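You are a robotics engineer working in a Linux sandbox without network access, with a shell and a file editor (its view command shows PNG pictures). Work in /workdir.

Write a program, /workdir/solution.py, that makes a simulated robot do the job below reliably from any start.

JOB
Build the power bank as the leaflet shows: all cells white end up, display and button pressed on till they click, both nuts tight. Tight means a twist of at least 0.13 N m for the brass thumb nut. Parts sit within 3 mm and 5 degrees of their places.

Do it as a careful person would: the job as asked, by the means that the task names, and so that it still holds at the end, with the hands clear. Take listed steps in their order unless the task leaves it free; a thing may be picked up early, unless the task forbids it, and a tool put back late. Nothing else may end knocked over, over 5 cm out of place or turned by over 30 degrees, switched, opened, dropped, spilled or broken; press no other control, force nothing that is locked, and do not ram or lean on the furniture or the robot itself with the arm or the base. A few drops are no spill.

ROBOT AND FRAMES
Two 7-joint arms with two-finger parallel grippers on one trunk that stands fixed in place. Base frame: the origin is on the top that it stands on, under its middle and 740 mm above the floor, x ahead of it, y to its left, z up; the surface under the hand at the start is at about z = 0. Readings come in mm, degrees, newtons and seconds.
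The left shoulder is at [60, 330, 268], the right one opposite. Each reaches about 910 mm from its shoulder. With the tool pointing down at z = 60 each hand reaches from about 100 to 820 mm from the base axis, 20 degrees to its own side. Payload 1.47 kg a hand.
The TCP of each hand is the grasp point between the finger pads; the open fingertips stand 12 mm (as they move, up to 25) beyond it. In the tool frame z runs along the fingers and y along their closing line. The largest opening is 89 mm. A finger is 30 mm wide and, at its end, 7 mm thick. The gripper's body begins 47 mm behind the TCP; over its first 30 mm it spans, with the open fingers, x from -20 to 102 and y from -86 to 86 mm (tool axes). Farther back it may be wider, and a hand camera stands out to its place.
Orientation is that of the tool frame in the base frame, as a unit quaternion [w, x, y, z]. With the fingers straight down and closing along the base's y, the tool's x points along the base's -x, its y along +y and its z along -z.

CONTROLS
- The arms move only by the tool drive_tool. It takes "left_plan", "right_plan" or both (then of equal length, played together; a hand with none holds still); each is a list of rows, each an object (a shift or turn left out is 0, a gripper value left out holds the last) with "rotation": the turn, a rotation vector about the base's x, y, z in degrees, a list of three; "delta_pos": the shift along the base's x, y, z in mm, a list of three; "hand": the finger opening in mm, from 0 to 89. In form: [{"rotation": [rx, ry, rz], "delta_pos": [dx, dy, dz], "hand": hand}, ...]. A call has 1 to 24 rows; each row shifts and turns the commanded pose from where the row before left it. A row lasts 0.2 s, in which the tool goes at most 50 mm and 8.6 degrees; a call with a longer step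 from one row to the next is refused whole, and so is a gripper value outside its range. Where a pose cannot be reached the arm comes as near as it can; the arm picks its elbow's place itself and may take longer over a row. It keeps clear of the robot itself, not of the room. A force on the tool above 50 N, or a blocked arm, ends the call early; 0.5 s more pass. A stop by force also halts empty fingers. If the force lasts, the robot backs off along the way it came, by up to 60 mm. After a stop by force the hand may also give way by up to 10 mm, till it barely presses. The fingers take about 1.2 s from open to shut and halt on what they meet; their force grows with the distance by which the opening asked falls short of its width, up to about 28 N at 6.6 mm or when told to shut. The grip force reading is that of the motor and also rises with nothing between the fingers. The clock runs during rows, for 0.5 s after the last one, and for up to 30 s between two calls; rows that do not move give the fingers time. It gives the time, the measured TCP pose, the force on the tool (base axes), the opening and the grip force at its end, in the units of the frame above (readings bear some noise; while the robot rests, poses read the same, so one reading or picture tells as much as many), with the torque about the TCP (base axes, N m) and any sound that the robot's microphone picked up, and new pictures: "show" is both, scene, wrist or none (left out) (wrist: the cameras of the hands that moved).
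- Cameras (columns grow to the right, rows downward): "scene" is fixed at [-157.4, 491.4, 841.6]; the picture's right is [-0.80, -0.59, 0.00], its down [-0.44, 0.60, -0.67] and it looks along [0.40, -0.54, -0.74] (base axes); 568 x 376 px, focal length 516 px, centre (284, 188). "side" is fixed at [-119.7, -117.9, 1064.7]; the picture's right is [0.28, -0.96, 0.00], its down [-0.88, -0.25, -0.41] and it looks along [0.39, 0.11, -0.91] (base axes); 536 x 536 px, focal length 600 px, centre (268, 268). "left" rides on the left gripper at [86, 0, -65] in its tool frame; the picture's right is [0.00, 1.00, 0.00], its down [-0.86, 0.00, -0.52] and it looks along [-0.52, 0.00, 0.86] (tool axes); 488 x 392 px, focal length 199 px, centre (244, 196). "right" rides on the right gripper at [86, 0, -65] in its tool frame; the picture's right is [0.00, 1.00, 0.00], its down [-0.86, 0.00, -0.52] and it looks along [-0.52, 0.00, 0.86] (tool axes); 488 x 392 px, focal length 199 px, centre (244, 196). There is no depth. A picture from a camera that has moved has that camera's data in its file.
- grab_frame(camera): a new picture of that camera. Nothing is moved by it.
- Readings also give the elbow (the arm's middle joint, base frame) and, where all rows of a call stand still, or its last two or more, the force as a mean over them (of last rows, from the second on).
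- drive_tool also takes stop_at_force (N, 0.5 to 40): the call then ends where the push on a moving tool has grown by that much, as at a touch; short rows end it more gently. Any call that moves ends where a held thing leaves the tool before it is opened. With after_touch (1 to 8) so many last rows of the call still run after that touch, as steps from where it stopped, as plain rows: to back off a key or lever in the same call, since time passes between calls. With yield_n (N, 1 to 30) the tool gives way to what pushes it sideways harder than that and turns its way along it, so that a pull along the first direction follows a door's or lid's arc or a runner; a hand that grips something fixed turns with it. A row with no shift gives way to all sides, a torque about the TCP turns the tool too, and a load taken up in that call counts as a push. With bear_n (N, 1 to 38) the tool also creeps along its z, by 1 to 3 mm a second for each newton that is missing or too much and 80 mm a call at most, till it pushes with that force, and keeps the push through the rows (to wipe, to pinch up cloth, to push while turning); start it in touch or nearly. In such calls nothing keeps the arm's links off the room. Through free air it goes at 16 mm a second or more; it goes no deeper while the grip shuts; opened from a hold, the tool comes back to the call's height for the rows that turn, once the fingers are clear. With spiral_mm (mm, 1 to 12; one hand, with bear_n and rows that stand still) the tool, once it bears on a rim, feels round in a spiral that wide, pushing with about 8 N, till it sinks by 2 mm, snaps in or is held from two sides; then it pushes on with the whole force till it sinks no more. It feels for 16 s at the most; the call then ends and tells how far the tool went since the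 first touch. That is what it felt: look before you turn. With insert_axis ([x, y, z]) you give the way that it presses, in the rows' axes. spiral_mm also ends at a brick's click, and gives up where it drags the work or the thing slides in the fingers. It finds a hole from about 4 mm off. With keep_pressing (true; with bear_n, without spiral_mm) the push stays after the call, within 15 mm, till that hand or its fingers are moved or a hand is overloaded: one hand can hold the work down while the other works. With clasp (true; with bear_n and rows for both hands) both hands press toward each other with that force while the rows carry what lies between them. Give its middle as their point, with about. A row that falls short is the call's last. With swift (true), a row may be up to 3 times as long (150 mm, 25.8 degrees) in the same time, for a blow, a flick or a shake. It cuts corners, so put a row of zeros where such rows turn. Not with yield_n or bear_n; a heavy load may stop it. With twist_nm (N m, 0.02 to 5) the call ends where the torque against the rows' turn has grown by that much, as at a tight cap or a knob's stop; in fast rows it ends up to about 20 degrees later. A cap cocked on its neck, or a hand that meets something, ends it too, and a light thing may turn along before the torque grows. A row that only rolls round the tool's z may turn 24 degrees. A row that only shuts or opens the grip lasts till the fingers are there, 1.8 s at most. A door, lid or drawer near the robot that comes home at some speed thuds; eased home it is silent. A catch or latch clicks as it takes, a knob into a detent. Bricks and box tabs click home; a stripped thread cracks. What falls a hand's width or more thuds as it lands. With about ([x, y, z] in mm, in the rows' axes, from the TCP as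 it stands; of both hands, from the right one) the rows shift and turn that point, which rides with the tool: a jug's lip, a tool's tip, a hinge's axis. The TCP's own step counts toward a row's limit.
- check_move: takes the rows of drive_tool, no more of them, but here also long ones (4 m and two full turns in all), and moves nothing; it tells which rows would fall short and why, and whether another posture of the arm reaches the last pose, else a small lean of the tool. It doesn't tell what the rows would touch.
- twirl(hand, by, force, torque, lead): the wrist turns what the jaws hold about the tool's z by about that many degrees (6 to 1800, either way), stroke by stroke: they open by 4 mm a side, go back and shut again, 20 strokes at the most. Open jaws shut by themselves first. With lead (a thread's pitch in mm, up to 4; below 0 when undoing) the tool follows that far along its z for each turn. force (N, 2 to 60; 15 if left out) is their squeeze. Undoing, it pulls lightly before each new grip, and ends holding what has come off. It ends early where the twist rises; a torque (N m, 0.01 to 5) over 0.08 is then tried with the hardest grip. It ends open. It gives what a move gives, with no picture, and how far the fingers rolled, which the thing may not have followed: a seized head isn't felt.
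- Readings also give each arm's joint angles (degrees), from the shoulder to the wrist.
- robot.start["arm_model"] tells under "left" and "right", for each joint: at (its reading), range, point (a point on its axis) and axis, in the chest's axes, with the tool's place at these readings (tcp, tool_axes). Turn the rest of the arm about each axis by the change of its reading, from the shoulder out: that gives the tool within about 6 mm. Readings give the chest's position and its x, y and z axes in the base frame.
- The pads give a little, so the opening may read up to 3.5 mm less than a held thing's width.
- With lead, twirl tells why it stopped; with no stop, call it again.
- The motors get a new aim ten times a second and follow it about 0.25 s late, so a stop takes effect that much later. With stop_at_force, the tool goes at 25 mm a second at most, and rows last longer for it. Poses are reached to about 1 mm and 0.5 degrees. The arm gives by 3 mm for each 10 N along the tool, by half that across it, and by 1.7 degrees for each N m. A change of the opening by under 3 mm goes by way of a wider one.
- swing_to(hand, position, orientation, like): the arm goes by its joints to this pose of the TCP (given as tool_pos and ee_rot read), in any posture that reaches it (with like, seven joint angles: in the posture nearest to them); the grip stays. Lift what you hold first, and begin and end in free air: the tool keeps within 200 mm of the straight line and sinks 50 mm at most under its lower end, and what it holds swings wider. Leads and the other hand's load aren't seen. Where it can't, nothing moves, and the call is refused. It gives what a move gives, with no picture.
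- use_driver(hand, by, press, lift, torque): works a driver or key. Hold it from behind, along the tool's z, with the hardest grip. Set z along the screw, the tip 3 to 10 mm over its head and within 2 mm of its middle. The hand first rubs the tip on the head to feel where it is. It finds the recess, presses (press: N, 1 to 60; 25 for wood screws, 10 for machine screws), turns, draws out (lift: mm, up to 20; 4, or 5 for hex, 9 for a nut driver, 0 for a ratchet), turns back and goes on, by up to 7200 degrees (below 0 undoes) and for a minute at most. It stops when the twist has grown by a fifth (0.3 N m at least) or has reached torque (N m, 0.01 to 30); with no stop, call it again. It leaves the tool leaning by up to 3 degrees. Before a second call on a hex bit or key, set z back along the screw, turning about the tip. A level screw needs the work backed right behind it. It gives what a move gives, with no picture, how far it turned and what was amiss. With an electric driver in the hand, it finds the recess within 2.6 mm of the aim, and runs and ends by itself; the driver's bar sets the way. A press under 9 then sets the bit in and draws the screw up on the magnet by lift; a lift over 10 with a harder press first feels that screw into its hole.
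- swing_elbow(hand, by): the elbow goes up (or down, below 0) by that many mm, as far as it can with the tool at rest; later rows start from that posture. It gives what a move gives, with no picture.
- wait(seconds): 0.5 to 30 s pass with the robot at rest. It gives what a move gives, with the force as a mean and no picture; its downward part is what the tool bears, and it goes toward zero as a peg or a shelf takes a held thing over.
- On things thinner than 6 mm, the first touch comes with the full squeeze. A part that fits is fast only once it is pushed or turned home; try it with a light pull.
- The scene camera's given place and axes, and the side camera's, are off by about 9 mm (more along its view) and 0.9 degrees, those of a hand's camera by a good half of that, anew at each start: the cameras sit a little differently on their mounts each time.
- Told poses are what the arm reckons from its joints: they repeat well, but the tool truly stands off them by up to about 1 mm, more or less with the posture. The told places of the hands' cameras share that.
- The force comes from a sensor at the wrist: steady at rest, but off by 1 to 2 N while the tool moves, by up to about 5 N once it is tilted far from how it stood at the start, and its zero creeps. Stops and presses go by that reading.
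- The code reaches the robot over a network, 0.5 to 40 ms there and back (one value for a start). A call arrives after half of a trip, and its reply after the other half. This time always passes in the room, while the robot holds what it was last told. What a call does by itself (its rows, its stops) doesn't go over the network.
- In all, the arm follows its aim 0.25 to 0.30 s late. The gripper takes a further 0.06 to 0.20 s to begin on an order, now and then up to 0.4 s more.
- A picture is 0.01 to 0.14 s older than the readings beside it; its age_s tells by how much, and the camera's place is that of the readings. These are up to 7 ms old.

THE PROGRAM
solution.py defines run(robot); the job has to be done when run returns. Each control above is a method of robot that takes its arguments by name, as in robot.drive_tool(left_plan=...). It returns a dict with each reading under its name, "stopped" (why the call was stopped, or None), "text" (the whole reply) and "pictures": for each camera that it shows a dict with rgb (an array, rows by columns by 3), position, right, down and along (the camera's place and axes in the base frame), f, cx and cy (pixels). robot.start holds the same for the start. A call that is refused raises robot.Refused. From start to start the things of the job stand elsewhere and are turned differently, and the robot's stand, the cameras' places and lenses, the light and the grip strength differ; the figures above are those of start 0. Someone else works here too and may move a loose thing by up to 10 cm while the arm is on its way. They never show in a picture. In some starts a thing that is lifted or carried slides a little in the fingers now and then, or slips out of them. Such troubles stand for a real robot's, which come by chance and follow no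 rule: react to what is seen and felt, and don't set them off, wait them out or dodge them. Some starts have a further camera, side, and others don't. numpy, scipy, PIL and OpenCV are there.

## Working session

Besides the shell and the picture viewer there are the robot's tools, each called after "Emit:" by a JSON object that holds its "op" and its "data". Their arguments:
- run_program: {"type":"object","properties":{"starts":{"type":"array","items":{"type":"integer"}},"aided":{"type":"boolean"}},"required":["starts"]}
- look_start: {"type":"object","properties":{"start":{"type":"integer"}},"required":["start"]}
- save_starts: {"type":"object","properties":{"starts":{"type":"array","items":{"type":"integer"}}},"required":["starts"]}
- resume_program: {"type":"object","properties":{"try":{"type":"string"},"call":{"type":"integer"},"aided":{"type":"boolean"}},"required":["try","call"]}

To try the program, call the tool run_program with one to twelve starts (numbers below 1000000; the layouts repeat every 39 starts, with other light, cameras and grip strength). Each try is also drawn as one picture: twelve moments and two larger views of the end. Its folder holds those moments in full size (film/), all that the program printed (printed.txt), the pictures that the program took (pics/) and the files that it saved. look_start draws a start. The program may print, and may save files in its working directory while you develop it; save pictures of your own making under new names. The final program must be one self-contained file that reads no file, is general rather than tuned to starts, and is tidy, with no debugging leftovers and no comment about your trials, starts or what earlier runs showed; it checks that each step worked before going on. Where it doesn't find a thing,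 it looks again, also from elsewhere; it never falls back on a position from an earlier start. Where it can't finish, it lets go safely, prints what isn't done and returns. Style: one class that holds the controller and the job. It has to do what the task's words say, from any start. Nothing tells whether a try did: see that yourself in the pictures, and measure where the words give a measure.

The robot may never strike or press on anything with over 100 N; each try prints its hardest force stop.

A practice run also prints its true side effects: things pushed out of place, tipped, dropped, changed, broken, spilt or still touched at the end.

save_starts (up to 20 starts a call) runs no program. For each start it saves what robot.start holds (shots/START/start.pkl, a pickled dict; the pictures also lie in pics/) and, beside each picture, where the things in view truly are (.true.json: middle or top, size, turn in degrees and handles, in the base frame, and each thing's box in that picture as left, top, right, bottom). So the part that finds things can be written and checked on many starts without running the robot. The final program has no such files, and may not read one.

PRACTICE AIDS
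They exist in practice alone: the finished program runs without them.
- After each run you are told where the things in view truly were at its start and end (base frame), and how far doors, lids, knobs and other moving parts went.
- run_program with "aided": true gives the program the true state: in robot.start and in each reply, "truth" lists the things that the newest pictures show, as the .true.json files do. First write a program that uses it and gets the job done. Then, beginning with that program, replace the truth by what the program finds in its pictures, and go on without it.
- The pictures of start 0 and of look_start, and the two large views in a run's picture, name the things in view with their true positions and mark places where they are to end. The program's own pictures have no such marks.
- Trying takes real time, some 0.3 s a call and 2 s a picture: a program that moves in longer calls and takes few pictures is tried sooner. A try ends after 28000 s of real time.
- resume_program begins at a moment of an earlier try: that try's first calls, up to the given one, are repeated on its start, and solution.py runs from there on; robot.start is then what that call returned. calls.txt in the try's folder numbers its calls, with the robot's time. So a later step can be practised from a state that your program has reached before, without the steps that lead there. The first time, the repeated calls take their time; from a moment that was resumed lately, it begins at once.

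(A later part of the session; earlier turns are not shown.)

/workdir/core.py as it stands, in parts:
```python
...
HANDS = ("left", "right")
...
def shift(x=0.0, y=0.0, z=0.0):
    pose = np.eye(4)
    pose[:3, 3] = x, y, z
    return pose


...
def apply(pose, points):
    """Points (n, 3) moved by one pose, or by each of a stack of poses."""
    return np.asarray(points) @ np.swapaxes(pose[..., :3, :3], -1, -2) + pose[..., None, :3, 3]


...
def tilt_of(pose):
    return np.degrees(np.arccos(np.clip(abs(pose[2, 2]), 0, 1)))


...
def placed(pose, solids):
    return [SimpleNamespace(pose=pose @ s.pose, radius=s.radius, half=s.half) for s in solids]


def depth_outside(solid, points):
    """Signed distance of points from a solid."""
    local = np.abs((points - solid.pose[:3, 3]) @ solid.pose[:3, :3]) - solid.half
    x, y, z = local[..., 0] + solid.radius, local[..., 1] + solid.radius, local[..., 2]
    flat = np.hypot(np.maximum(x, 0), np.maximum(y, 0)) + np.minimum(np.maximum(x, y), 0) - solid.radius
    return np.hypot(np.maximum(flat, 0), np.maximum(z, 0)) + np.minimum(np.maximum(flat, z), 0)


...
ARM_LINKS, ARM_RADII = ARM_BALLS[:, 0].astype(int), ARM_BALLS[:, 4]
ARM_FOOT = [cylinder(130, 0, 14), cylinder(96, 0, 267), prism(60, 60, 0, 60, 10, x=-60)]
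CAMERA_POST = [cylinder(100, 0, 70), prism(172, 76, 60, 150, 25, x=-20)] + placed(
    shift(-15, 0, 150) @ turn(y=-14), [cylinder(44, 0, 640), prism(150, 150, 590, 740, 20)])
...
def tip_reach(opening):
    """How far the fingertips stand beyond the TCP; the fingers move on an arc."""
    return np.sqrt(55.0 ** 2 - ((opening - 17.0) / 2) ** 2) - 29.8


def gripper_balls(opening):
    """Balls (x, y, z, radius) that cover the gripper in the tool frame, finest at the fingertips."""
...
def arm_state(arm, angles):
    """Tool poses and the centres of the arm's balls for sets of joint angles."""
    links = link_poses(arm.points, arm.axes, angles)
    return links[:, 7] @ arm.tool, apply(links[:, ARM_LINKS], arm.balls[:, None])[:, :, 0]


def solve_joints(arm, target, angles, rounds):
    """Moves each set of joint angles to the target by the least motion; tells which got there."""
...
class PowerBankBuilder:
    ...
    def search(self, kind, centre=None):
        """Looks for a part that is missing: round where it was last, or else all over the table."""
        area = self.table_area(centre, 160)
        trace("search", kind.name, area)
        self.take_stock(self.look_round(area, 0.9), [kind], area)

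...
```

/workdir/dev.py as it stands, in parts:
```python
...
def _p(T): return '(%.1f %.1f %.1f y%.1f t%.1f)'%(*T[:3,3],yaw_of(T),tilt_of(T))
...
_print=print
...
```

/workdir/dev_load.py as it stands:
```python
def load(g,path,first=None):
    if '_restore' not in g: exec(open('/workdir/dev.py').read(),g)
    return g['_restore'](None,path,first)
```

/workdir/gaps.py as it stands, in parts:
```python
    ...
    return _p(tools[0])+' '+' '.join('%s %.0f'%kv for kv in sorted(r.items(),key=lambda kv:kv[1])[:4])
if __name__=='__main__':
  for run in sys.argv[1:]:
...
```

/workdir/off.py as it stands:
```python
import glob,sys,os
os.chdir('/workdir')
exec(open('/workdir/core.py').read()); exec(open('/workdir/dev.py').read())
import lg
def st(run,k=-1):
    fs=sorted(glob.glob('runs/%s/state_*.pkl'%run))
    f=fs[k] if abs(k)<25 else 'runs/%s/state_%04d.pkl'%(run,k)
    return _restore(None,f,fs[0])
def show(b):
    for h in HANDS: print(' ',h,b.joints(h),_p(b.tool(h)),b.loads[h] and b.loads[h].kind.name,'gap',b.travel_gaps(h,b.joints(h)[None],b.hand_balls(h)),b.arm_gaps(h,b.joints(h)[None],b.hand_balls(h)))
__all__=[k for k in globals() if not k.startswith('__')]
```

Emit:
{"op": "run_program", "data": {"starts": [5,13,15,16,17,20,22,23,24,25,26,27], "aided": true}}

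```text
start 5: the program ran to its end; ended at 121 s after 200 calls; force stops 0; side effects: none; picture: runs/038_start5/film.png
truly, at the start (base frame, mm): power bank base middle [174.0, -24.0, 54.0], turned 170.0 degrees; green contact plate middle [171.0, -143.0, 8.0], turned -119.0 degrees; black cell holder middle [333.0, -146.0, 12.0], turned -64.0 degrees; purple cell middle [317.0, 315.0, 33.0], turned -166.0 degrees; purple cell middle [255.0, 217.0, 33.0], turned -43.0 degrees; purple cell middle [255.0, 167.0, 33.0], turned 4.0 degrees; purple cell middle [335.0, -24.0, 33.0], turned -143.0 degrees; purple cell middle [98.0, 127.0, 33.0], turned 57.0 degrees; purple cell middle [205.0, 217.0, 33.0], turned 145.0 degrees; purple cell middle [205.0, 167.0, 33.0], turned -168.0 degrees; purple cell middle [205.0, 117.0, 33.0], turned -121.0 degrees; orange cell cap middle [331.0, -353.0, 7.0], turned -153.0 degrees; white spacer middle [436.0, -153.0, 5.0], turned -25.0 degrees; white spacer middle [384.0, -60.0, 5.0], turned 11.0 degrees; blue control board middle [306.0, 187.0, 11.0], turned -92.0 degrees; silver case middle [411.0, 34.0, 40.0], turned 80.0 degrees
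truly, at the end (base frame, mm): power bank base middle [174.0, -24.0, 54.0], turned 170.0 degrees; green contact plate middle [171.0, -143.0, 8.0], turned -119.0 degrees; black cell holder middle [333.0, -146.0, 12.0], turned -64.0 degrees; purple cell middle [317.0, 315.0, 33.0], turned -166.0 degrees; purple cell middle [255.0, 217.0, 33.0], turned -43.0 degrees; purple cell middle [255.0, 167.0, 33.0], turned 4.0 degrees; purple cell middle [335.0, -24.0, 33.0], turned -143.0 degrees; purple cell middle [98.0, 127.0, 33.0], turned 57.0 degrees; purple cell middle [205.0, 217.0, 33.0], turned 145.0 degrees; purple cell middle [205.0, 167.0, 33.0], turned -168.0 degrees; purple cell middle [205.0, 117.0, 33.0], turned -121.0 degrees; orange cell cap middle [331.0, -353.0, 7.0], turned -153.0 degrees; white spacer middle [436.0, -153.0, 5.0], turned -25.0 degrees; white spacer middle [384.0, -60.0, 5.0], turned 11.0 degrees; blue control board middle [306.0, 187.0, 11.0], turned -92.0 degrees; silver case middle [411.0, 34.0, 40.0], turned 80.0 degrees

start 13: the program ran to its end; ended at 131 s after 201 calls; force stops 0; side effects: none; picture: runs/038_start13/film.png
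truly, at the start (base frame, mm): power bank base middle [228.0, -87.0, 54.0], turned -169.0 degrees; green contact plate middle [231.0, -243.0, 7.0], turned -85.0 degrees; black cell holder middle [80.0, -140.0, 12.0], turned -117.0 degrees; purple cell middle [305.0, 218.0, 33.0], turned -90.0 degrees; purple cell middle [305.0, 167.0, 33.0], turned -43.0 degrees; purple cell middle [305.0, 118.0, 33.0], turned 4.0 degrees; purple cell middle [401.0, -100.0, 33.0], turned 114.0 degrees; purple cell middle [246.0, 280.0, 33.0], turned 15.0 degrees; purple cell middle [255.0, 167.0, 33.0], turned 145.0 degrees; purple cell middle [255.0, 118.0, 33.0], turned -168.0 degrees; purple cell middle [255.0, 67.0, 33.0], turned -121.0 degrees; orange cell cap middle [405.0, -248.0, 7.0], turned -38.0 degrees; white spacer middle [309.0, -299.0, 5.0], turned 126.0 degrees; white spacer middle [225.0, -325.0, 5.0], turned -2.0 degrees; blue control board middle [367.0, 177.0, 13.0], turned -98.0 degrees; silver case middle [452.0, 1.0, 40.0], turned 61.0 degrees
truly, at the end (base frame, mm): power bank base middle [228.0, -87.0, 54.0], turned -169.0 degrees; green contact plate middle [231.0, -243.0, 7.0], turned -85.0 degrees; black cell holder middle [80.0, -140.0, 12.0], turned -117.0 degrees; purple cell middle [305.0, 218.0, 33.0], turned -90.0 degrees; purple cell middle [305.0, 167.0, 33.0], turned -43.0 degrees; purple cell middle [305.0, 118.0, 33.0], turned 4.0 degrees; purple cell middle [401.0, -100.0, 33.0], turned 114.0 degrees; purple cell middle [246.0, 280.0, 33.0], turned 15.0 degrees; purple cell middle [255.0, 167.0, 33.0], turned 145.0 degrees; purple cell middle [255.0, 118.0, 33.0], turned -168.0 degrees; purple cell middle [255.0, 67.0, 33.0], turned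 -121.0 degrees; orange cell cap middle [405.0, -248.0, 7.0], turned -38.0 degrees; white spacer middle [309.0, -299.0, 5.0], turned 126.0 degrees; white spacer middle [225.0, -325.0, 5.0], turned -2.0 degrees; blue control board middle [367.0, 177.0, 13.0], turned -98.0 degrees; silver case middle [452.0, 1.0, 40.0], turned 61.0 degrees

start 15: the program ran to its end; ended at 139 s after 205 calls; force stops 0; side effects: none; picture: runs/038_start15/film.png
truly, at the start (base frame, mm): power bank base middle [278.0, -39.0, 54.0], turned -4.0 degrees; green contact plate middle [147.0, -148.0, 3.0], turned -89.0 degrees; black cell holder middle [238.0, -337.0, 12.0], turned 160.0 degrees; purple cell middle [305.0, 217.0, 33.0], turned -90.0 degrees; purple cell middle [305.0, 167.0, 33.0], turned -43.0 degrees; purple cell middle [305.0, 117.0, 33.0], turned 4.0 degrees; purple cell middle [342.0, 108.0, 33.0], turned 15.0 degrees; purple cell middle [163.0, 208.0, 33.0], turned -159.0 degrees; purple cell middle [255.0, 167.0, 33.0], turned 145.0 degrees; purple cell middle [255.0, 117.0, 33.0], turned -168.0 degrees; purple cell middle [125.0, 27.0, 33.0], turned -149.0 degrees; orange cell cap middle [370.0, -354.0, 7.0], turned 82.0 degrees; white spacer middle [405.0, 21.0, 5.0], turned 163.0 degrees; white spacer middle [386.0, -19.0, 5.0], turned -130.0 degrees; blue control board middle [386.0, 218.0, 12.0], turned 82.0 degrees; silver case middle [468.0, -163.0, 40.0], turned 76.0 degrees
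truly, at the end (base frame, mm): power bank base middle [278.0, -39.0, 54.0], turned -4.0 degrees; green contact plate middle [147.0, -148.0, 3.0], turned -89.0 degrees; black cell holder middle [238.0, -337.0, 12.0], turned 160.0 degrees; purple cell middle [305.0, 217.0, 33.0], turned -90.0 degrees; purple cell middle [305.0, 167.0, 33.0], turned -43.0 degrees; purple cell middle [305.0, 117.0, 33.0], turned 4.0 degrees; purple cell middle [342.0, 108.0, 33.0], turned 15.0 degrees; purple cell middle [163.0, 208.0, 33.0], turned -159.0 degrees; purple cell middle [255.0, 167.0, 33.0], turned 145.0 degrees; purple cell middle [255.0, 117.0, 33.0], turned -168.0 degrees; purple cell middle [125.0, 27.0, 33.0], turned -149.0 degrees; orange cell cap middle [370.0, -354.0, 7.0], turned 82.0 degrees; white spacer middle [405.0, 21.0, 5.0], turned 163.0 degrees; white spacer middle [386.0, -19.0, 5.0], turned -130.0 degrees; blue control board middle [386.0, 218.0, 12.0], turned 82.0 degrees; silver case middle [468.0, -163.0, 40.0], turned 76.0 degrees

start 16: the program ran to its end; ended at 121 s after 201 calls; force stops 0; side effects: none; picture: runs/038_start16/film.png
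truly, at the start (base frame, mm): power bank base middle [137.0, -167.0, 54.0], turned 100.0 degrees; green contact plate middle [274.0, -229.0, 10.0], turned -119.0 degrees; black cell holder middle [428.0, -231.0, 12.0], turned 100.0 degrees; purple cell middle [305.0, 218.0, 33.0], turned -90.0 degrees; purple cell middle [305.0, 167.0, 33.0], turned -43.0 degrees; purple cell middle [388.0, 129.0, 34.0], turned -17.0 degrees; purple cell middle [212.0, -35.0, 33.0], turned 132.0 degrees; purple cell middle [263.0, 275.0, 33.0], turned 22.0 degrees; purple cell middle [255.0, 167.0, 33.0], turned 145.0 degrees; purple cell middle [255.0, 118.0, 33.0], turned -168.0 degrees; purple cell middle [319.0, -141.0, 33.0], turned 10.0 degrees; orange cell cap middle [309.0, -38.0, 7.0], turned 26.0 degrees; white spacer middle [495.0, -301.0, 5.0], turned 80.0 degrees; white spacer middle [197.0, 14.0, 5.0], turned -148.0 degrees; blue control board middle [95.0, -2.0, 7.0], turned -86.0 degrees; silver case middle [440.0, -33.0, 40.0], turned -92.0 degrees
truly, at the end (base frame, mm): power bank base middle [137.0, -167.0, 54.0], turned 100.0 degrees; green contact plate middle [274.0, -229.0, 10.0], turned -119.0 degrees; black cell holder middle [428.0, -231.0, 12.0], turned 100.0 degrees; purple cell middle [305.0, 218.0, 33.0], turned -90.0 degrees; purple cell middle [305.0, 167.0, 33.0], turned -43.0 degrees; purple cell middle [388.0, 129.0, 34.0], turned -17.0 degrees; purple cell middle [212.0, -35.0, 33.0], turned 132.0 degrees; purple cell middle [263.0, 275.0, 33.0], turned 22.0 degrees; purple cell middle [255.0, 167.0, 33.0], turned 145.0 degrees; purple cell middle [255.0, 118.0, 33.0], turned -168.0 degrees; purple cell middle [319.0, -141.0, 33.0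], turned 10.0 degrees; orange cell cap middle [309.0, -38.0, 7.0], turned 26.0 degrees; white spacer middle [495.0, -301.0, 5.0], turned 80.0 degrees; white spacer middle [197.0, 14.0, 5.0], turned -148.0 degrees; blue control board middle [95.0, -2.0, 7.0], turned -86.0 degrees; silver case middle [440.0, -33.0, 40.0], turned -92.0 degrees

start 17: the program ran to its end; ended at 122 s after 203 calls; force stops 0; side effects: none; picture: runs/038_start17/film.png
truly, at the start (base frame, mm): power bank base middle [220.0, -10.0, 54.0], turned -160.0 degrees; green contact plate middle [164.0, -169.0, 3.0], turned -90.0 degrees; black cell holder middle [55.0, -147.0, 12.0], turned 146.0 degrees; purple cell middle [215.0, 326.0, 33.0], turned -136.0 degrees; purple cell middle [255.0, 217.0, 33.0], turned -43.0 degrees; purple cell middle [255.0, 167.0, 33.0], turned 4.0 degrees; purple cell middle [243.0, 83.0, 33.0], turned -72.0 degrees; purple cell middle [163.0, 205.0, 33.0], turned 13.0 degrees; purple cell middle [205.0, 217.0, 33.0], turned 145.0 degrees; purple cell middle [205.0, 167.0, 33.0], turned -168.0 degrees; purple cell middle [205.0, 117.0, 33.0], turned -121.0 degrees; orange cell cap middle [404.0, -172.0, 7.0], turned -70.0 degrees; white spacer middle [320.0, -156.0, 5.0], turned -168.0 degrees; white spacer middle [336.0, -291.0, 5.0], turned -106.0 degrees; blue control board middle [338.0, 151.0, 14.0], turned 118.0 degrees; silver case middle [379.0, -5.0, 40.0], turned -36.0 degrees
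truly, at the end (base frame, mm): power bank base middle [220.0, -10.0, 54.0], turned -160.0 degrees; green contact plate middle [164.0, -169.0, 3.0], turned -90.0 degrees; black cell holder middle [55.0, -147.0, 12.0], turned 146.0 degrees; purple cell middle [215.0, 326.0, 33.0], turned -136.0 degrees; purple cell middle [255.0, 217.0, 33.0], turned -43.0 degrees; purple cell middle [255.0, 167.0, 33.0], turned 4.0 degrees; purple cell middle [243.0, 83.0, 33.0], turned -72.0 degrees; purple cell middle [163.0, 205.0, 33.0], turned 13.0 degrees; purple cell middle [205.0, 217.0, 33.0], turned 145.0 degrees; purple cell middle [205.0, 167.0, 33.0], turned -168.0 degrees; purple cell middle [205.0, 117.0, 33.0], turned -121.0 degrees; orange cell cap middle [404.0, -172.0, 7.0], turned -70.0 degrees; white spacer middle [320.0, -156.0, 5.0], turned -168.0 degrees; white spacer middle [336.0, -291.0, 5.0], turned -106.0 degrees; blue control board middle [338.0, 151.0, 14.0], turned 118.0 degrees; silver case middle [379.0, -5.0, 40.0], turned -36.0 degrees

start 20: the program ran to its end; ended at 131 s after 206 calls; force stops 0; side effects: none; picture: runs/038_start20/film.png
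truly, at the start (base frame, mm): power bank base middle [217.0, -37.0, 54.0], turned 165.0 degrees; green contact plate middle [98.0, -129.0, 3.0], turned -108.0 degrees; black cell holder middle [292.0, -173.0, 12.0], turned -84.0 degrees; purple cell middle [261.0, 350.0, 33.0], turned 170.0 degrees; purple cell middle [255.0, 217.0, 33.0], turned -43.0 degrees; purple cell middle [255.0, 167.0, 33.0], turned 4.0 degrees; purple cell middle [291.0, 143.0, 33.0], turned 1.0 degrees; purple cell middle [182.0, 324.0, 33.0], turned -110.0 degrees; purple cell middle [205.0, 217.0, 33.0], turned 145.0 degrees; purple cell middle [205.0, 167.0, 33.0], turned -168.0 degrees; purple cell middle [170.0, 76.0, 33.0], turned 145.0 degrees; orange cell cap middle [419.0, -140.0, 7.0], turned -85.0 degrees; white spacer middle [108.0, -246.0, 5.0], turned -39.0 degrees; white spacer middle [218.0, -249.0, 5.0], turned -25.0 degrees; blue control board middle [357.0, 183.0, 14.0], turned -89.0 degrees; silver case middle [390.0, -2.0, 40.0], turned -87.0 degrees
truly, at the end (base frame, mm): power bank base middle [217.0, -37.0, 54.0], turned 165.0 degrees; green contact plate middle [98.0, -129.0, 3.0], turned -108.0 degrees; black cell holder middle [292.0, -173.0, 12.0], turned -84.0 degrees; purple cell middle [261.0, 350.0, 33.0], turned 170.0 degrees; purple cell middle [255.0, 217.0, 33.0], turned -43.0 degrees; purple cell middle [255.0, 167.0, 33.0], turned 4.0 degrees; purple cell middle [291.0, 143.0, 33.0], turned 1.0 degrees; purple cell middle [182.0, 324.0, 33.0], turned -110.0 degrees; purple cell middle [205.0, 217.0, 33.0], turned 145.0 degrees; purple cell middle [205.0, 167.0, 33.0], turned -168.0 degrees; purple cell middle [170.0, 76.0, 33.0], turned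 145.0 degrees; orange cell cap middle [419.0, -140.0, 7.0], turned -85.0 degrees; white spacer middle [108.0, -246.0, 5.0], turned -39.0 degrees; white spacer middle [218.0, -249.0, 5.0], turned -25.0 degrees; blue control board middle [357.0, 183.0, 14.0], turned -89.0 degrees; silver case middle [390.0, -2.0, 40.0], turned -87.0 degrees

start 22: the program ran to its end; ended at 132 s after 203 calls; force stops 0; side effects: none; picture: runs/038_start22/film.png
truly, at the start (base frame, mm): power bank base middle [300.0, -46.0, 54.0], turned -109.0 degrees; green contact plate middle [164.0, -138.0, 3.0], turned -97.0 degrees; black cell holder middle [356.0, -180.0, 12.0], turned -4.0 degrees; purple cell middle [305.0, 217.0, 33.0], turned -90.0 degrees; purple cell middle [305.0, 167.0, 33.0], turned -43.0 degrees; purple cell middle [305.0, 117.0, 33.0], turned 4.0 degrees; purple cell middle [408.0, -84.0, 33.0], turned -143.0 degrees; purple cell middle [196.0, 176.0, 33.0], turned -110.0 degrees; purple cell middle [255.0, 167.0, 33.0], turned 145.0 degrees; purple cell middle [255.0, 117.0, 33.0], turned -168.0 degrees; purple cell middle [120.0, -51.0, 33.0], turned -22.0 degrees; orange cell cap middle [464.0, -275.0, 7.0], turned -86.0 degrees; white spacer middle [210.0, -296.0, 5.0], turned 68.0 degrees; white spacer middle [439.0, -171.0, 5.0], turned 147.0 degrees; blue control board middle [376.0, 194.0, 13.0], turned -81.0 degrees; silver case middle [445.0, 1.0, 40.0], turned -10.0 degrees
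truly, at the end (base frame, mm): power bank base middle [300.0, -46.0, 54.0], turned -109.0 degrees; green contact plate middle [164.0, -138.0, 3.0], turned -97.0 degrees; black cell holder middle [356.0, -180.0, 12.0], turned -4.0 degrees; purple cell middle [305.0, 217.0, 33.0], turned -90.0 degrees; purple cell middle [305.0, 167.0, 33.0], turned -43.0 degrees; purple cell middle [305.0, 117.0, 33.0], turned 4.0 degrees; purple cell middle [408.0, -84.0, 33.0], turned -143.0 degrees; purple cell middle [196.0, 176.0, 33.0], turned -110.0 degrees; purple cell middle [255.0, 167.0, 33.0], turned 145.0 degrees; purple cell middle [255.0, 117.0, 33.0], turned -168.0 degrees; purple cell middle [120.0, -51.0, 33.0], turned -22.0 degrees; orange cell cap middle [464.0, -275.0, 7.0], turned -86.0 degrees; white spacer middle [210.0, -296.0, 5.0], turned 68.0 degrees; white spacer middle [439.0, -171.0, 5.0], turned 147.0 degrees; blue control board middle [376.0, 194.0, 13.0], turned -81.0 degrees; silver case middle [445.0, 1.0, 40.0], turned -10.0 degrees

start 23: the program ran to its end; ended at 138 s after 216 calls; force stops 0; side effects: none; picture: runs/038_start23/film.png
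truly, at the start (base frame, mm): power bank base middle [333.0, -63.0, 54.0], turned -102.0 degrees; green contact plate middle [361.0, -231.0, 3.0], turned -83.0 degrees; black cell holder middle [435.0, -80.0, 12.0], turned 53.0 degrees; purple cell middle [305.0, 217.0, 33.0], turned -90.0 degrees; purple cell middle [305.0, 167.0, 33.0], turned -43.0 degrees; purple cell middle [305.0, 117.0, 33.0], turned 4.0 degrees; purple cell middle [352.0, 61.0, 33.0], turned -24.0 degrees; purple cell middle [151.0, 195.0, 33.0], turned 97.0 degrees; purple cell middle [255.0, 167.0, 33.0], turned 145.0 degrees; purple cell middle [255.0, 117.0, 33.0], turned -168.0 degrees; purple cell middle [255.0, 67.0, 33.0], turned -121.0 degrees; orange cell cap middle [573.0, -377.0, 7.0], turned -111.0 degrees; white spacer middle [497.0, -360.0, 5.0], turned -113.0 degrees; white spacer middle [443.0, -165.0, 5.0], turned -103.0 degrees; blue control board middle [360.0, 163.0, 12.0], turned -97.0 degrees; silver case middle [215.0, -82.0, 40.0], turned 37.0 degrees
truly, at the end (base frame, mm): power bank base middle [333.0, -63.0, 54.0], turned -102.0 degrees; green contact plate middle [361.0, -231.0, 3.0], turned -83.0 degrees; black cell holder middle [435.0, -80.0, 12.0], turned 53.0 degrees; purple cell middle [305.0, 217.0, 33.0], turned -90.0 degrees; purple cell middle [305.0, 167.0, 33.0], turned -43.0 degrees; purple cell middle [305.0, 117.0, 33.0], turned 4.0 degrees; purple cell middle [352.0, 61.0, 33.0], turned -24.0 degrees; purple cell middle [151.0, 195.0, 33.0], turned 97.0 degrees; purple cell middle [255.0, 167.0, 33.0], turned 145.0 degrees; purple cell middle [255.0, 117.0, 33.0], turned -168.0 degrees; purple cell middle [255.0, 67.0, 33.0], turned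 -121.0 degrees; orange cell cap middle [573.0, -377.0, 7.0], turned -111.0 degrees; white spacer middle [443.0, -165.0, 5.0], turned -103.0 degrees; blue control board middle [360.0, 163.0, 12.0], turned -97.0 degrees; silver case middle [215.0, -82.0, 40.0], turned 37.0 degrees; grey top plate middle [463.0, 144.0, 11.0], turned -108.0 degrees

start 24: the program ran to its end; ended at 144 s after 209 calls; force stops 0; side effects: none; picture: runs/038_start24/film.png
truly, at the start (base frame, mm): power bank base middle [133.0, -106.0, 54.0], turned -7.0 degrees; green contact plate middle [256.0, -267.0, 11.0], turned -90.0 degrees; black cell holder middle [296.0, -392.0, 12.0], turned -34.0 degrees; purple cell middle [305.0, 167.0, 33.0], turned -90.0 degrees; purple cell middle [305.0, 117.0, 33.0], turned -43.0 degrees; purple cell middle [367.0, 46.0, 33.0], turned 95.0 degrees; purple cell middle [243.0, -74.0, 33.0], turned -99.0 degrees; purple cell middle [173.0, 237.0, 33.0], turned -10.0 degrees; purple cell middle [255.0, 117.0, 33.0], turned 145.0 degrees; purple cell middle [255.0, 67.0, 33.0], turned -168.0 degrees; purple cell middle [149.0, -9.0, 33.0], turned -178.0 degrees; orange cell cap middle [431.0, -361.0, 7.0], turned -123.0 degrees; white spacer middle [199.0, -238.0, 5.0], turned 110.0 degrees; white spacer middle [425.0, -241.0, 5.0], turned 177.0 degrees; blue control board middle [324.0, -106.0, 7.0], turned -115.0 degrees; silver case middle [444.0, -82.0, 40.0], turned 106.0 degrees
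truly, at the end (base frame, mm): power bank base middle [133.0, -106.0, 54.0], turned -7.0 degrees; green contact plate middle [256.0, -267.0, 11.0], turned -90.0 degrees; black cell holder middle [296.0, -392.0, 12.0], turned -34.0 degrees; purple cell middle [305.0, 167.0, 33.0], turned -90.0 degrees; purple cell middle [305.0, 117.0, 33.0], turned -43.0 degrees; purple cell middle [367.0, 46.0, 33.0], turned 95.0 degrees; purple cell middle [243.0, -74.0, 33.0], turned -99.0 degrees; purple cell middle [173.0, 237.0, 33.0], turned -10.0 degrees; purple cell middle [255.0, 117.0, 33.0], turned 145.0 degrees; purple cell middle [255.0, 67.0, 33.0], turned -168.0 degrees; purple cell middle [149.0, -9.0, 33.0], turned -178.0 degrees; orange cell cap middle [431.0, -361.0, 7.0], turned -123.0 degrees; white spacer middle [199.0, -238.0, 5.0], turned 110.0 degrees; white spacer middle [425.0, -241.0, 5.0], turned 177.0 degrees; blue control board middle [324.0, -106.0, 7.0], turned -115.0 degrees; silver case middle [444.0, -82.0, 40.0], turned 106.0 degrees

start 25: the program ran to its end; ended at 163 s after 218 calls; force stops 0; side effects: none; picture: runs/038_start25/film.png
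truly, at the start (base frame, mm): power bank base middle [72.0, -92.0, 54.0], turned 178.0 degrees; green contact plate middle [295.0, -362.0, 3.0], turned -106.0 degrees; black cell holder middle [352.0, -187.0, 12.0], turned -39.0 degrees; purple cell middle [305.0, 117.0, 33.0], turned -90.0 degrees; purple cell middle [305.0, 67.0, 33.0], turned -43.0 degrees; purple cell middle [305.0, 17.0, 33.0], turned 4.0 degrees; purple cell middle [314.0, -101.0, 33.0], turned 180.0 degrees; purple cell middle [121.0, 115.0, 33.0], turned -58.0 degrees; purple cell middle [255.0, 67.0, 33.0], turned 145.0 degrees; purple cell middle [255.0, 17.0, 33.0], turned -168.0 degrees; purple cell middle [255.0, -33.0, 33.0], turned -121.0 degrees; orange cell cap middle [442.0, -313.0, 7.0], turned 19.0 degrees; white spacer middle [328.0, -261.0, 5.0], turned -102.0 degrees; white spacer middle [121.0, -157.0, 5.0], turned 88.0 degrees; blue control board middle [242.0, -121.0, 7.0], turned 98.0 degrees; silver case middle [467.0, -108.0, 40.0], turned 72.0 degrees
truly, at the end (base frame, mm): power bank base middle [72.0, -92.0, 54.0], turned 178.0 degrees; green contact plate middle [295.0, -362.0, 3.0], turned -106.0 degrees; black cell holder middle [352.0, -187.0, 12.0], turned -39.0 degrees; purple cell middle [305.0, 117.0, 33.0], turned -90.0 degrees; purple cell middle [305.0, 67.0, 33.0], turned -43.0 degrees; purple cell middle [305.0, 17.0, 33.0], turned 4.0 degrees; purple cell middle [314.0, -101.0, 33.0], turned 180.0 degrees; purple cell middle [121.0, 115.0, 33.0], turned -58.0 degrees; purple cell middle [255.0, 67.0, 33.0], turned 145.0 degrees; purple cell middle [255.0, 17.0, 33.0], turned -168.0 degrees; purple cell middle [255.0, -33.0, 33.0], turned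 -121.0 degrees; orange cell cap middle [442.0, -313.0, 7.0], turned 19.0 degrees; white spacer middle [328.0, -261.0, 5.0], turned -102.0 degrees; white spacer middle [121.0, -157.0, 5.0], turned 88.0 degrees; blue control board middle [242.0, -121.0, 7.0], turned 98.0 degrees; silver case middle [467.0, -108.0, 40.0], turned 72.0 degrees

start 26: the program ran to its end; ended at 139 s after 208 calls; force stops 0; side effects: none; picture: runs/038_start26/film.png
truly, at the start (base frame, mm): power bank base middle [249.0, -91.0, 54.0], turned 176.0 degrees; green contact plate middle [251.0, -225.0, 11.0], turned -98.0 degrees; black cell holder middle [235.0, -369.0, 12.0], turned -116.0 degrees; purple cell middle [361.0, 249.0, 33.0], turned 114.0 degrees; purple cell middle [305.0, 167.0, 33.0], turned -43.0 degrees; purple cell middle [383.0, 122.0, 34.0], turned -64.0 degrees; purple cell middle [360.0, 48.0, 33.0], turned 135.0 degrees; purple cell middle [192.0, 209.0, 33.0], turned -146.0 degrees; purple cell middle [255.0, 167.0, 33.0], turned 145.0 degrees; purple cell middle [224.0, 81.0, 33.0], turned 126.0 degrees; purple cell middle [284.0, 12.0, 33.0], turned 167.0 degrees; orange cell cap middle [383.0, -153.0, 7.0], turned 15.0 degrees; white spacer middle [399.0, -55.0, 5.0], turned 107.0 degrees; white spacer middle [347.0, -49.0, 5.0], turned 32.0 degrees; blue control board middle [197.0, 2.0, 7.0], turned 23.0 degrees; silver case middle [466.0, -40.0, 40.0], turned -88.0 degrees
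truly, at the end (base frame, mm): power bank base middle [249.0, -91.0, 54.0], turned 176.0 degrees; green contact plate middle [251.0, -225.0, 11.0], turned -98.0 degrees; black cell holder middle [235.0, -369.0, 12.0], turned -116.0 degrees; purple cell middle [361.0, 249.0, 33.0], turned 114.0 degrees; purple cell middle [305.0, 167.0, 33.0], turned -43.0 degrees; purple cell middle [383.0, 122.0, 34.0], turned -64.0 degrees; purple cell middle [360.0, 48.0, 33.0], turned 135.0 degrees; purple cell middle [192.0, 209.0, 33.0], turned -146.0 degrees; purple cell middle [255.0, 167.0, 33.0], turned 145.0 degrees; purple cell middle [224.0, 81.0, 33.0], turned 126.0 degrees; purple cell middle [284.0, 12.0, 33.0], turned 167.0 degrees; orange cell cap middle [383.0, -153.0, 7.0], turned 15.0 degrees; white spacer middle [399.0, -55.0, 5.0], turned 107.0 degrees; white spacer middle [347.0, -49.0, 5.0], turned 32.0 degrees; blue control board middle [197.0, 2.0, 7.0], turned 23.0 degrees; silver case middle [466.0, -40.0, 40.0], turned -88.0 degrees

start 27: the program ran to its end; ended at 133 s after 205 calls; force stops 0; side effects: none; picture: runs/038_start27/film.png
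truly, at the start (base frame, mm): power bank base middle [223.0, -99.0, 54.0], turned 116.0 degrees; green contact plate middle [131.0, -174.0, 3.0], turned -95.0 degrees; black cell holder middle [271.0, -495.0, 12.0], turned -29.0 degrees; purple cell middle [255.0, 167.0, 33.0], turned -90.0 degrees; purple cell middle [255.0, 117.0, 33.0], turned -43.0 degrees; purple cell middle [287.0, 78.0, 33.0], turned 176.0 degrees; purple cell middle [359.0, -201.0, 33.0], turned 27.0 degrees; purple cell middle [257.0, 256.0, 33.0], turned 73.0 degrees; purple cell middle [205.0, 117.0, 33.0], turned 145.0 degrees; purple cell middle [205.0, 67.0, 33.0], turned -168.0 degrees; purple cell middle [148.0, -8.0, 33.0], turned 21.0 degrees; orange cell cap middle [20.0, -152.0, 7.0], turned -68.0 degrees; white spacer middle [126.0, -66.0, 5.0], turned -42.0 degrees; white spacer middle [167.0, -390.0, 5.0], turned -115.0 degrees; blue control board middle [344.0, 210.0, 7.0], turned -166.0 degrees; silver case middle [388.0, -60.0, 40.0], turned 86.0 degrees
truly, at the end (base frame, mm): power bank base middle [223.0, -99.0, 54.0], turned 116.0 degrees; green contact plate middle [131.0, -174.0, 3.0], turned -95.0 degrees; black cell holder middle [271.0, -495.0, 12.0], turned -29.0 degrees; purple cell middle [255.0, 167.0, 33.0], turned -90.0 degrees; purple cell middle [255.0, 117.0, 33.0], turned -43.0 degrees; purple cell middle [287.0, 78.0, 33.0], turned 176.0 degrees; purple cell middle [359.0, -201.0, 33.0], turned 27.0 degrees; purple cell middle [257.0, 256.0, 33.0], turned 73.0 degrees; purple cell middle [205.0, 117.0, 33.0], turned 145.0 degrees; purple cell middle [205.0, 67.0, 33.0], turned -168.0 degrees; purple cell middle [148.0, -8.0, 33.0], turned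 21.0 degrees; orange cell cap middle [20.0, -152.0, 7.0], turned -68.0 degrees; white spacer middle [126.0, -66.0, 5.0], turned -42.0 degrees; white spacer middle [167.0, -390.0, 5.0], turned -115.0 degrees; blue control board middle [344.0, 210.0, 7.0], turned -166.0 degrees; silver case middle [388.0, -60.0, 40.0], turned 86.0 degrees
```

```bash
cd /workdir && export OMP_NUM_THREADS=1 && grep -h 'survey [0-9]' runs/038*/trace.txt | tr '\n' ' '; cat > ck.py <<'E'
from off import *
from off import _print
import pickle,re,collections
D=[]
for f in sorted(glob.glob('runs/038*/ck.pkl')):
    b=st(f.split('/')[1],0)
    for d in pickle.load(open(f,'rb')): d['b']=b; D.append(d)
if __name__=='__main__':
    _print(len(D))
    c=collections.Counter(re.sub(r'(N, )+N','N..',re.sub(r'\d+(\.\d+)?','N',d['text'].split('\n')[0])).replace('left','X').replace('right','X')[:230] for d in D)
    for k,n in c.most_common(14): _print(n,k)
    for d in D[:3]: _print(d['text'])
E
python3 ck.py
```

```text
  survey 11 []   survey 11 []   survey 11 []   survey 11 []   survey 11 []   survey 11 []   survey 12 []   survey 12 []   survey 13 []   survey 11 []   survey 11 []   survey 11 [] 1848
1420 X hand would fall short: row N.. (row N: the arm would meet the robot's body; short by N mm and N degrees; no clear posture reaches the last pose from here)
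163 X hand would fall short: row N.. (row N: the arm would meet the other arm; short by N mm and N degrees; no clear posture reaches the last pose from here)
64 X hand would fall short: row N.. (row N: joint N at its end (N is at the shoulder); short by N mm and N degrees; no clear posture reaches the last pose from here)
50 every row is in reach
39 X hand would fall short: row N.. (row N: joint N.. at its end (N is at the shoulder); short by N mm and N degrees; no clear posture reaches the last pose from here)
33 X hand would fall short: row N.. (row N: the arm would meet the robot's body; short by N mm and N degrees; no clear posture reaches the last pose from here; it does with the tool turned by [-N..] degrees about the base axes)
20 X hand would fall short: row N.. (row N: the arm would meet the robot's body; short by N mm and N degrees; no clear posture reaches the last pose from here; it does with the tool turned by [N..] degrees about the base axes)
12 X hand would fall short: row N (row N: the arm would meet the robot's body; short by N mm and N degrees; no clear posture reaches the last pose from here)
11 X hand would fall short: row N.. (row N: the arm is stretched; short by N mm and N degrees; no clear posture reaches the last pose from here)
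7 X hand would fall short: row N (row N: the arm would meet the robot's body; short by N mm and N degrees; no clear posture reaches the last pose from here; it does with the tool turned by [-N..] degrees about the base axes)
6 X hand would fall short: row N.. (row N: the arm would meet the robot's body; short by N mm and N degrees; no clear posture reaches the last pose from here; it does with the tool turned by [-N.., -N] degrees about the base axes)
6 X hand would fall short: row N (row N: the arm would meet the robot's body; short by N mm and N degrees; no clear posture reaches the last pose from here; it does with the tool turned by [N..] degrees about the base axes)
5 X hand would fall short: row N (row N: the arm would meet the robot's body; short by N mm and N degrees; no clear posture reaches the last pose from here; it does with the tool turned by [-N.., -N] degrees about the base axes)
5 X hand would fall short: row N.. (row N: the arm would meet the robot's body; short by N mm and N degrees; no clear posture reaches the last pose from here; it does with the tool turned by [N.., -N] degrees about the base axes)
right hand would fall short: row 22, 23, 24 (row 22: the arm would meet the robot's body; short by 7.0 mm and 0.0 degrees; no clear posture reaches the last pose from here)
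right hand would fall short: row 18, 19, 20, 21, 22, 23, 24 (row 18: the arm would meet the robot's body; short by 6.0 mm and 0.0 degrees; no clear posture reaches the last pose from here)
right hand would fall short: row 22, 23, 24 (row 22: the arm would meet the robot's body; short by 8.0 mm and 0.0 degrees; no clear posture reaches the last pose from here)
```

```bash
cd /workdir && export OMP_NUM_THREADS=1 && cat > ck2.py <<'E'
from ck import *
from off import _print
R=[]
for d in D:
    m=re.search(r'\(row (\d+): the arm would meet the (robot|other).*?short by ([\d.]+) mm and ([\d.]+)',d['text'])
    if not m or int(m[1])<6: continue
    k,short=int(m[1]),float(m[3]); b=d['b']; arm=b.arms[d['hand']]; q=d['q']; L=d['line']
    for T in L[1:k]: q=solve_joints(arm,T,q,3)[0]
    step=L[k][:3,3]-L[k-1][:3,3]; T=shift(*(-step*min(short,8)/8))@L[k]; q=solve_joints(arm,T,q,3)[0]
    R.append(dict(what=d['what'],why=m[2],hand=d['hand'],T=T,q=q[0],qo=d['qo'],op=d['op'],short=short,deg=float(m[4]),centre=d['centre'],arms=b.arms))
pickle.dump(R,open('bound.pkl','wb'))
E
python3 ck2.py; cat > ck3.py <<'E'
from off import *
from off import _print
import pickle
R=pickle.load(open('bound.pkl','rb'))
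def loc(r): return apply(r['T'],gripper_balls(r['op'])[:,:3])
if __name__=='__main__':
  for what in('other','own','post'):
   for why in('robot','other'):
    S=[r for r in R if r['what']==what and r['why']==why]
    if not S: continue
    _print(what,why,len(S))
    g={}
    for r in S:
        B=gripper_balls(r['op']); P=loc(r); sol=CAMERA_POST if what=='post' else placed(shift(*r['centre']),ARM_FOOT)
        d=np.min([depth_outside(s,P) for s in sol],0)-B[:,3]; k=d.argmin()
        key=(int(round(tilt_of(r['T'])/20)*20)*int(np.sign(r['T'][2,0])),int(round(r['T'][2,3]/10)*10))
        g.setdefault(key,[]).append((d[k],P[k,2],np.linalg.norm((r['T'][:3,3]-r['centre'])[:2]),r['op']))
    for key in sorted(g):
        v=np.array(g[key]); _print('  ',key,len(v),'gap',np.percentile(v[:,0],[0,25,50,75,100]).round(),'z',np.median(v[:,1]).round(),'tcp r',np.percentile(v[:,2],[0,50,100]).round())
E
python3 ck3.py
```

```text
other robot 587
   (-60, 10) 1 gap [-8. -8. -8. -8. -8.] z 7.0 tcp r [73. 73. 73.]
   (-40, 10) 71 gap [-8. -7. -6. -4. -1.] z 6.0 tcp r [66. 82. 95.]
   (-40, 60) 42 gap [18. 25. 29. 32. 35.] z 51.0 tcp r [ 94. 106. 114.]
   (-40, 160) 35 gap [10. 15. 18. 20. 23.] z 152.0 tcp r [ 87.  95. 102.]
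   (-20, 10) 38 gap [-7. -1.  3. 11. 94.] z 3.0 tcp r [ 74.  92. 199.]
   (-20, 60) 20 gap [ 9. 16. 26. 33. 35.] z 56.0 tcp r [ 85. 106. 185.]
   (-20, 160) 7 gap [13. 21. 23. 23. 40.] z 148.0 tcp r [ 90.  98. 122.]
   (0, 10) 113 gap [ 6. 16. 22. 27. 32.] z 87.0 tcp r [106. 167. 201.]
   (0, 60) 64 gap [ 6. 11. 14. 17. 22.] z 139.0 tcp r [104. 154. 189.]
   (0, 160) 2 gap [26. 27. 29. 30. 31.] z 258.0 tcp r [121. 129. 137.]
   (20, 10) 67 gap [ 3.  7. 10. 12. 28.] z 119.0 tcp r [114. 137. 178.]
   (20, 60) 27 gap [ 4.  6.  8. 11. 23.] z 171.0 tcp r [117. 135. 161.]
   (20, 160) 1 gap [26. 26. 26. 26. 26.] z 270.0 tcp r [142. 142. 142.]
   (40, 10) 72 gap [-8. -1.  2.  7. 38.] z 4.0 tcp r [ 77.  98. 136.]
   (40, 60) 25 gap [ 4.  7. 12. 16. 34.] z 184.0 tcp r [ 97. 110. 118.]
   (40, 160) 2 gap [22. 23. 24. 24. 25.] z 220.0 tcp r [104. 105. 106.]
other other 163
   (-20, 60) 1 gap [11. 11. 11. 11. 11.] z 103.0 tcp r [149. 149. 149.]
   (-20, 160) 18 gap [ 0. 17. 23. 25. 33.] z 194.0 tcp r [ 90. 105. 166.]
   (0, 10) 6 gap [17. 19. 21. 22. 23.] z 119.0 tcp r [133. 138. 144.]
   (0, 60) 2 gap [13. 14. 16. 18. 20.] z 171.0 tcp r [122. 130. 138.]
   (0, 160) 59 gap [ 3.  9. 16. 21. 29.] z 243.0 tcp r [114. 145. 183.]
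   (20, 60) 1 gap [9. 9. 9. 9. 9.] z 112.0 tcp r [150. 150. 150.]
   (20, 160) 36 gap [14. 18. 20. 22. 25.] z 269.0 tcp r [125. 148. 175.]
   (40, 60) 9 gap [ 4.  6.  9. 11. 13.] z 186.0 tcp r [ 97.  98. 103.]
   (40, 160) 31 gap [15. 19. 23. 27. 28.] z 283.0 tcp r [ 94. 114. 125.]
own robot 616
   (-60, 10) 1 gap [-8. -8. -8. -8. -8.] z 7.0 tcp r [80. 80. 80.]
   (-60, 60) 2 gap [20. 24. 29. 33. 37.] z 57.0 tcp r [101. 106. 111.]
   (-60, 160) 1 gap [17. 17. 17. 17. 17.] z 157.0 tcp r [93. 93. 93.]
   (-40, 10) 126 gap [-9. -7. -6. -4.  6.] z 7.0 tcp r [58. 79. 96.]
   (-40, 60) 53 gap [17. 23. 30. 34. 37.] z 54.0 tcp r [ 79. 103. 121.]
   (-40, 160) 61 gap [12. 16. 19. 23. 27.] z 152.0 tcp r [ 73.  97. 106.]
   (-20, 10) 24 gap [-7. -3.  5. 29. 55.] z 9.0 tcp r [ 79.  96. 160.]
   (-20, 60) 13 gap [15. 17. 21. 28. 31.] z 46.0 tcp r [ 82.  98. 122.]
   (-20, 160) 20 gap [ 7. 15. 18. 20. 26.] z 147.0 tcp r [ 90.  98. 185.]
   (0, 10) 34 gap [ 9. 31. 43. 60. 74.] z 98.0 tcp r [154. 178. 201.]
   (0, 60) 17 gap [ 6. 11. 24. 37. 58.] z 143.0 tcp r [138. 173. 202.]
   (0, 160) 74 gap [-2. 13. 16. 18. 61.] z 243.0 tcp r [114. 136. 202.]
   (20, 10) 45 gap [ 5. 13. 16. 22. 74.] z 119.0 tcp r [121. 142. 201.]
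   (20, 60) 19 gap [ 9. 12. 14. 16. 31.] z 168.0 tcp r [126. 138. 162.]
   (20, 160) 23 gap [ 9. 17. 21. 24. 51.] z 265.0 tcp r [118. 141. 202.]
   (40, 10) 53 gap [-7.  1.  8. 12. 16.] z 9.0 tcp r [ 86. 103. 114.]
   (40, 60) 25 gap [ 5. 16. 21. 31. 36.] z 186.0 tcp r [ 90. 111. 118.]
   (40, 160) 25 gap [20. 24. 25. 37. 85.] z 285.0 tcp r [ 96. 118. 176.]
post robot 214
   (-40, 10) 23 gap [-16. -12. -11. -10.  -7.] z 13.0 tcp r [57. 58. 65.]
   (-40, 60) 20 gap [-8. -7. -5. -3. -0.] z 63.0 tcp r [77. 82. 87.]
   (-20, 10) 23 gap [-28. -24. -16. -12.  -8.] z 116.0 tcp r [ 57.  65. 136.]
   (-20, 60) 13 gap [-41.  -6.  -5.  -3.  -1.] z 67.0 tcp r [78. 80. 85.]
   (0, 10) 52 gap [-46. -21. -17. -13. -10.] z 111.0 tcp r [ 90. 112. 153.]
   (0, 60) 30 gap [-49. -41. -37. -30. -21.] z 132.0 tcp r [ 77.  86. 127.]
   (0, 160) 10 gap [-18. -17. -16. -13.  -7.] z 135.0 tcp r [54. 56. 90.]
   (20, 10) 16 gap [-46. -40. -33. -24. -18.] z 116.0 tcp r [ 66.  84. 127.]
   (20, 60) 8 gap [-13.  -6.  -5.  -3.  -1.] z 67.0 tcp r [77. 82. 88.]
   (20, 160) 2 gap [-18. -18. -18. -18. -17.] z 132.0 tcp r [53. 60. 66.]
   (40, 10) 12 gap [-38. -35. -30. -27. -24.] z 128.0 tcp r [55. 58. 66.]
   (40, 60) 5 gap [-8. -6. -5. -4. -1.] z 62.0 tcp r [58. 65. 82.]
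```

```bash
cd /workdir && export OMP_NUM_THREADS=1 && cat > ck4.py <<'E'
from ck3 import *
from off import _print
from scipy.optimize import least_squares
S=[r for r in R if r['what']=='other' and r['deg']<1 and r['short']<=8.5]
T=np.array([shift(*-r['centre'])@r['T'] for r in S]); op=np.array([r['op'] for r in S]); side=np.array([1 if r['hand']=='left' else -1 for r in S])
why=np.array([r['why']=='robot' for r in S])
tip=tip_reach(op)
def gaps(p,ng,nf):
    G=p[:6*ng].reshape(ng,6); F=p[6*ng:].reshape(nf,4)
    out=[]
    for s in(1,-1):
        c=np.stack([G[:,0]+0*op[:,None],s*(G[:,1]+G[:,4]*(op[:,None]-45)/2),G[:,2]+G[:,5]*(tip[:,None]-23)],-1)
        c=np.einsum('nij,nkj->nki',T[:,:3,:3],c)+T[:,None,:3,3]; c[...,1]*=side[:,None]
        out.append(np.linalg.norm(c[:,:,None]-F[:,:3],axis=-1)-G[:,3,None]-F[:,3])
    return np.concatenate(out,1)
G0=np.array([(0,30,10,18,1,1),(0,35,-20,20,1,1),(0,55,-50,25,.7,.5),(0,15,-80,40,0,0),(0,0,-130,45,0,0),(90,0,-80,30,0,0),(45,0,-100,25,0,0),(0,0,-190,50,0,0)],float)
F0=np.array([(0,0,70,72),(0,0,150,60),(0,0,215,60),(0,0,275,62)],float)
best=None; rng=np.random.default_rng(0)
for k in range(8):
    p0=np.r_[G0.ravel(),F0.ravel()]; sc=np.r_[np.tile([15,15,15,15,.3,.3],len(G0)),np.tile([10,10,25,15],len(F0))]
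    r=least_squares(lambda p:np.r_[gaps(p,len(G0),len(F0)).min((1,2)),0.5*(p-p0)/sc],p0+rng.normal(size=len(p0))*sc*0.4*(k>0),x_scale=sc,loss='soft_l1',max_nfev=60)
    if best is None or r.cost<best.cost: best=r
p=best.x; g=gaps(p,len(G0),len(F0)); _print(len(S),best.cost,np.percentile(g.min((1,2)),[0,1,5,25,50,75,95,99,100]))
_print(p[:6*len(G0)].reshape(-1,6)); _print(p[6*len(G0):].reshape(-1,4))
k=g.reshape(len(S),-1).argmin(1); _print(np.bincount((k//len(F0))%len(G0)),np.bincount(k%len(F0)), [why[k%len(F0)==j].mean().round(2) for j in range(len(F0))])
E
python3 ck4.py
```

```text
749 966.9870382850471 [-16.61  -5.03  -3.15  -1.02  -0.01   1.16   3.36   7.95  98.31]
[[   0.62   22.21   12.47   38.06    0.64    0.61]
 [  -0.14   25.6   -11.68   40.19    0.91    0.76]
 [  -0.18   65.9   -50.43   25.65    0.66    1.17]
 [ -13.21   11.89  -81.71   46.5    -0.58   -0.47]
 [ -16.33    4.15 -107.8    59.96    0.04   -0.35]
 [  97.27   -6.4   -85.05   30.35   -0.02   -0.08]
 [  43.09   -3.21 -101.93   24.07    0.07    0.  ]
 [ -50.07  -20.44 -171.97   24.24    0.26    0.01]]
[[ 14.32  -1.36  69.42  52.82]
 [ -4.17 -14.86 137.15  61.2 ]
 [-15.04 -30.34 184.7   77.51]
 [-15.3  -26.34 284.68  86.33]]
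[144  84  79  10  65 357   0  10] [317 239  66 127] [np.float64(0.97), np.float64(0.95), np.float64(0.7), np.float64(0.06)]
```

```bash
cd /workdir && export OMP_NUM_THREADS=1 && cat > ck5.py <<'E'
from ck3 import *
from off import _print
from scipy.optimize import least_squares
S=[r for r in R if r['what']!='post' and r['deg']<1 and r['short']<=8.5]
T=np.array([r['T'] for r in S]); op=np.array([r['op'] for r in S]); own=np.array([r['what']=='own' for r in S])
tip=tip_reach(op); C=np.array([r['centre'] for r in S])
mine=np.array([arm_state(r['arms'][r['hand']],r['q'])[1][0] for r in S])
vic=np.array([m if r['what']=='own' else arm_state(r['arms'][HANDS[r['hand']=='left']],r['qo'])[1][0] for r,m in zip(S,mine)])
low=ARM_LINKS<4; wr=ARM_LINKS>4
NG,NF=6,4
def gaps(p):
    G=p[:6*NG].reshape(NG,6); F=p[6*NG:6*NG+3*NF].reshape(NF,3); m=p[6*NG+3*NF:]
    cs=[]
    for s in(1,-1):
        c=np.stack([G[:,0]+0*op[:,None],s*(G[:,1]+G[:,4]*(op[:,None]-45)/2),G[:,2]+G[:,5]*(tip[:,None]-23)],-1)
        cs.append(np.einsum('nij,nkj->nki',T[:,:3,:3],c)+T[:,None,:3,3])
    c=np.concatenate(cs+[mine[:,wr]],1); r=np.r_[G[:,3],G[:,3],ARM_RADII[wr]+m[3:6][ARM_LINKS[wr]-5]]
    f=np.concatenate([C[:,None]+np.c_[F[:,0],0*F[:,0],F[:,1]],vic[:,low]],1); fr=np.r_[F[:,2],ARM_RADII[low]+m[:3][ARM_LINKS[low]-1]]
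    return np.linalg.norm(c[:,:,None]-f[:,None],axis=-1)-r[:,None]-fr
G0=np.array([(0,25,8,30,1,1),(0,28,-15,30,1,1),(0,62,-50,22,1,1),(0,0,-80,45,0,0),(-10,0,-115,52,0,0),(97,0,-85,25,0,0)],float)
F0=np.array([(0,70,60),(0,135,60),(0,200,60),(0,280,60)],float)
best=None; rng=np.random.default_rng(0)
p0=np.r_[G0.ravel(),F0.ravel(),np.zeros(6)+5]; sc=np.r_[(np.array([15,15,15,15,.01,.01])*np.where(np.arange(NG)[:,None]<3,[.001,1,1,1,1,1],[1,.001,1,1,1,1])).ravel(),np.tile([10,25,15],NF),np.full(6,10)]
for k in range(5):
    r=least_squares(lambda p:np.r_[gaps(p).min((1,2)),0.5*(p-p0)/sc],p0+rng.normal(size=len(p0))*sc*0.4*(k>0),x_scale=sc,loss='cauchy',f_scale=2,max_nfev=40)
    if best is None or r.cost<best.cost: best=r
p=best.x; g=gaps(p); gm=g.min((1,2))
for sel in(~own,own): _print(sel.sum(),best.cost,np.percentile(gm[sel],[0,1,5,25,50,75,90,95,99,100]))
_print(p[:6*NG].reshape(-1,6)); _print(p[6*NG:6*NG+3*NF].reshape(-1,3),p[-6:])
k=g.reshape(len(S),-1).argmin(1); n=g.shape[2]; _print(np.bincount(k//n),np.bincount(k%n))
for i in np.argsort(-gm)[:110:7]: _print(S[i]['what'],round(gm[i]),S[i]['q'].round(),k[i]//n,k[i]%n,_p(S[i]['T']))
E
time python3 ck5.py
```

```text
749 2001.7328148818451 [-9.9  -6.68 -3.69 -1.09  0.2   1.51  3.67  5.01 11.49 99.57]
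615 2001.7328148818451 [-18.47 -14.83  -6.72  -1.59  -0.12   1.     3.47   5.42   9.92  15.82]
[[   0.02   25.71   10.93   30.39    1.04    1.  ]
 [  -0.     24.88  -12.4    32.92    0.78    0.99]
 [   0.     64.33  -60.94   19.09    0.79    1.  ]
 [  -0.      0.    -80.     45.     -0.      0.  ]
 [  -6.2    -0.01 -103.25   59.78    0.39   -0.  ]
 [  84.36    0.    -84.34   35.93    0.06    0.17]]
[[ 15.96  69.43  58.44]
 [ 14.32 146.56  47.02]
 [ -9.75 148.7   55.41]
 [ 12.79 280.71  53.48]] [10.64 -1.32  5.   -5.88 -5.6   5.  ]
[150 124  50   0  75 278 154  90  39   0  63 262  23   0  23   0  29   0   4] [601 253 168 111 188  20   0  23]Traceback (most recent call last):
  File "/workdir/ck5.py", line 31, in <module>
    for i in np.argsort(-gm)[:110:7]: _print(S[i]['what'],round(gm[i]),S[i]['q'].round(),k[i]//n,k[i]%n,_p(S[i]['T']))
                                                                                                        ^^
NameError: name '_p' is not defined. Did you mean: 'np'?

real	2m15.083s
user	1m45.772s
sys	0m29.270s
```

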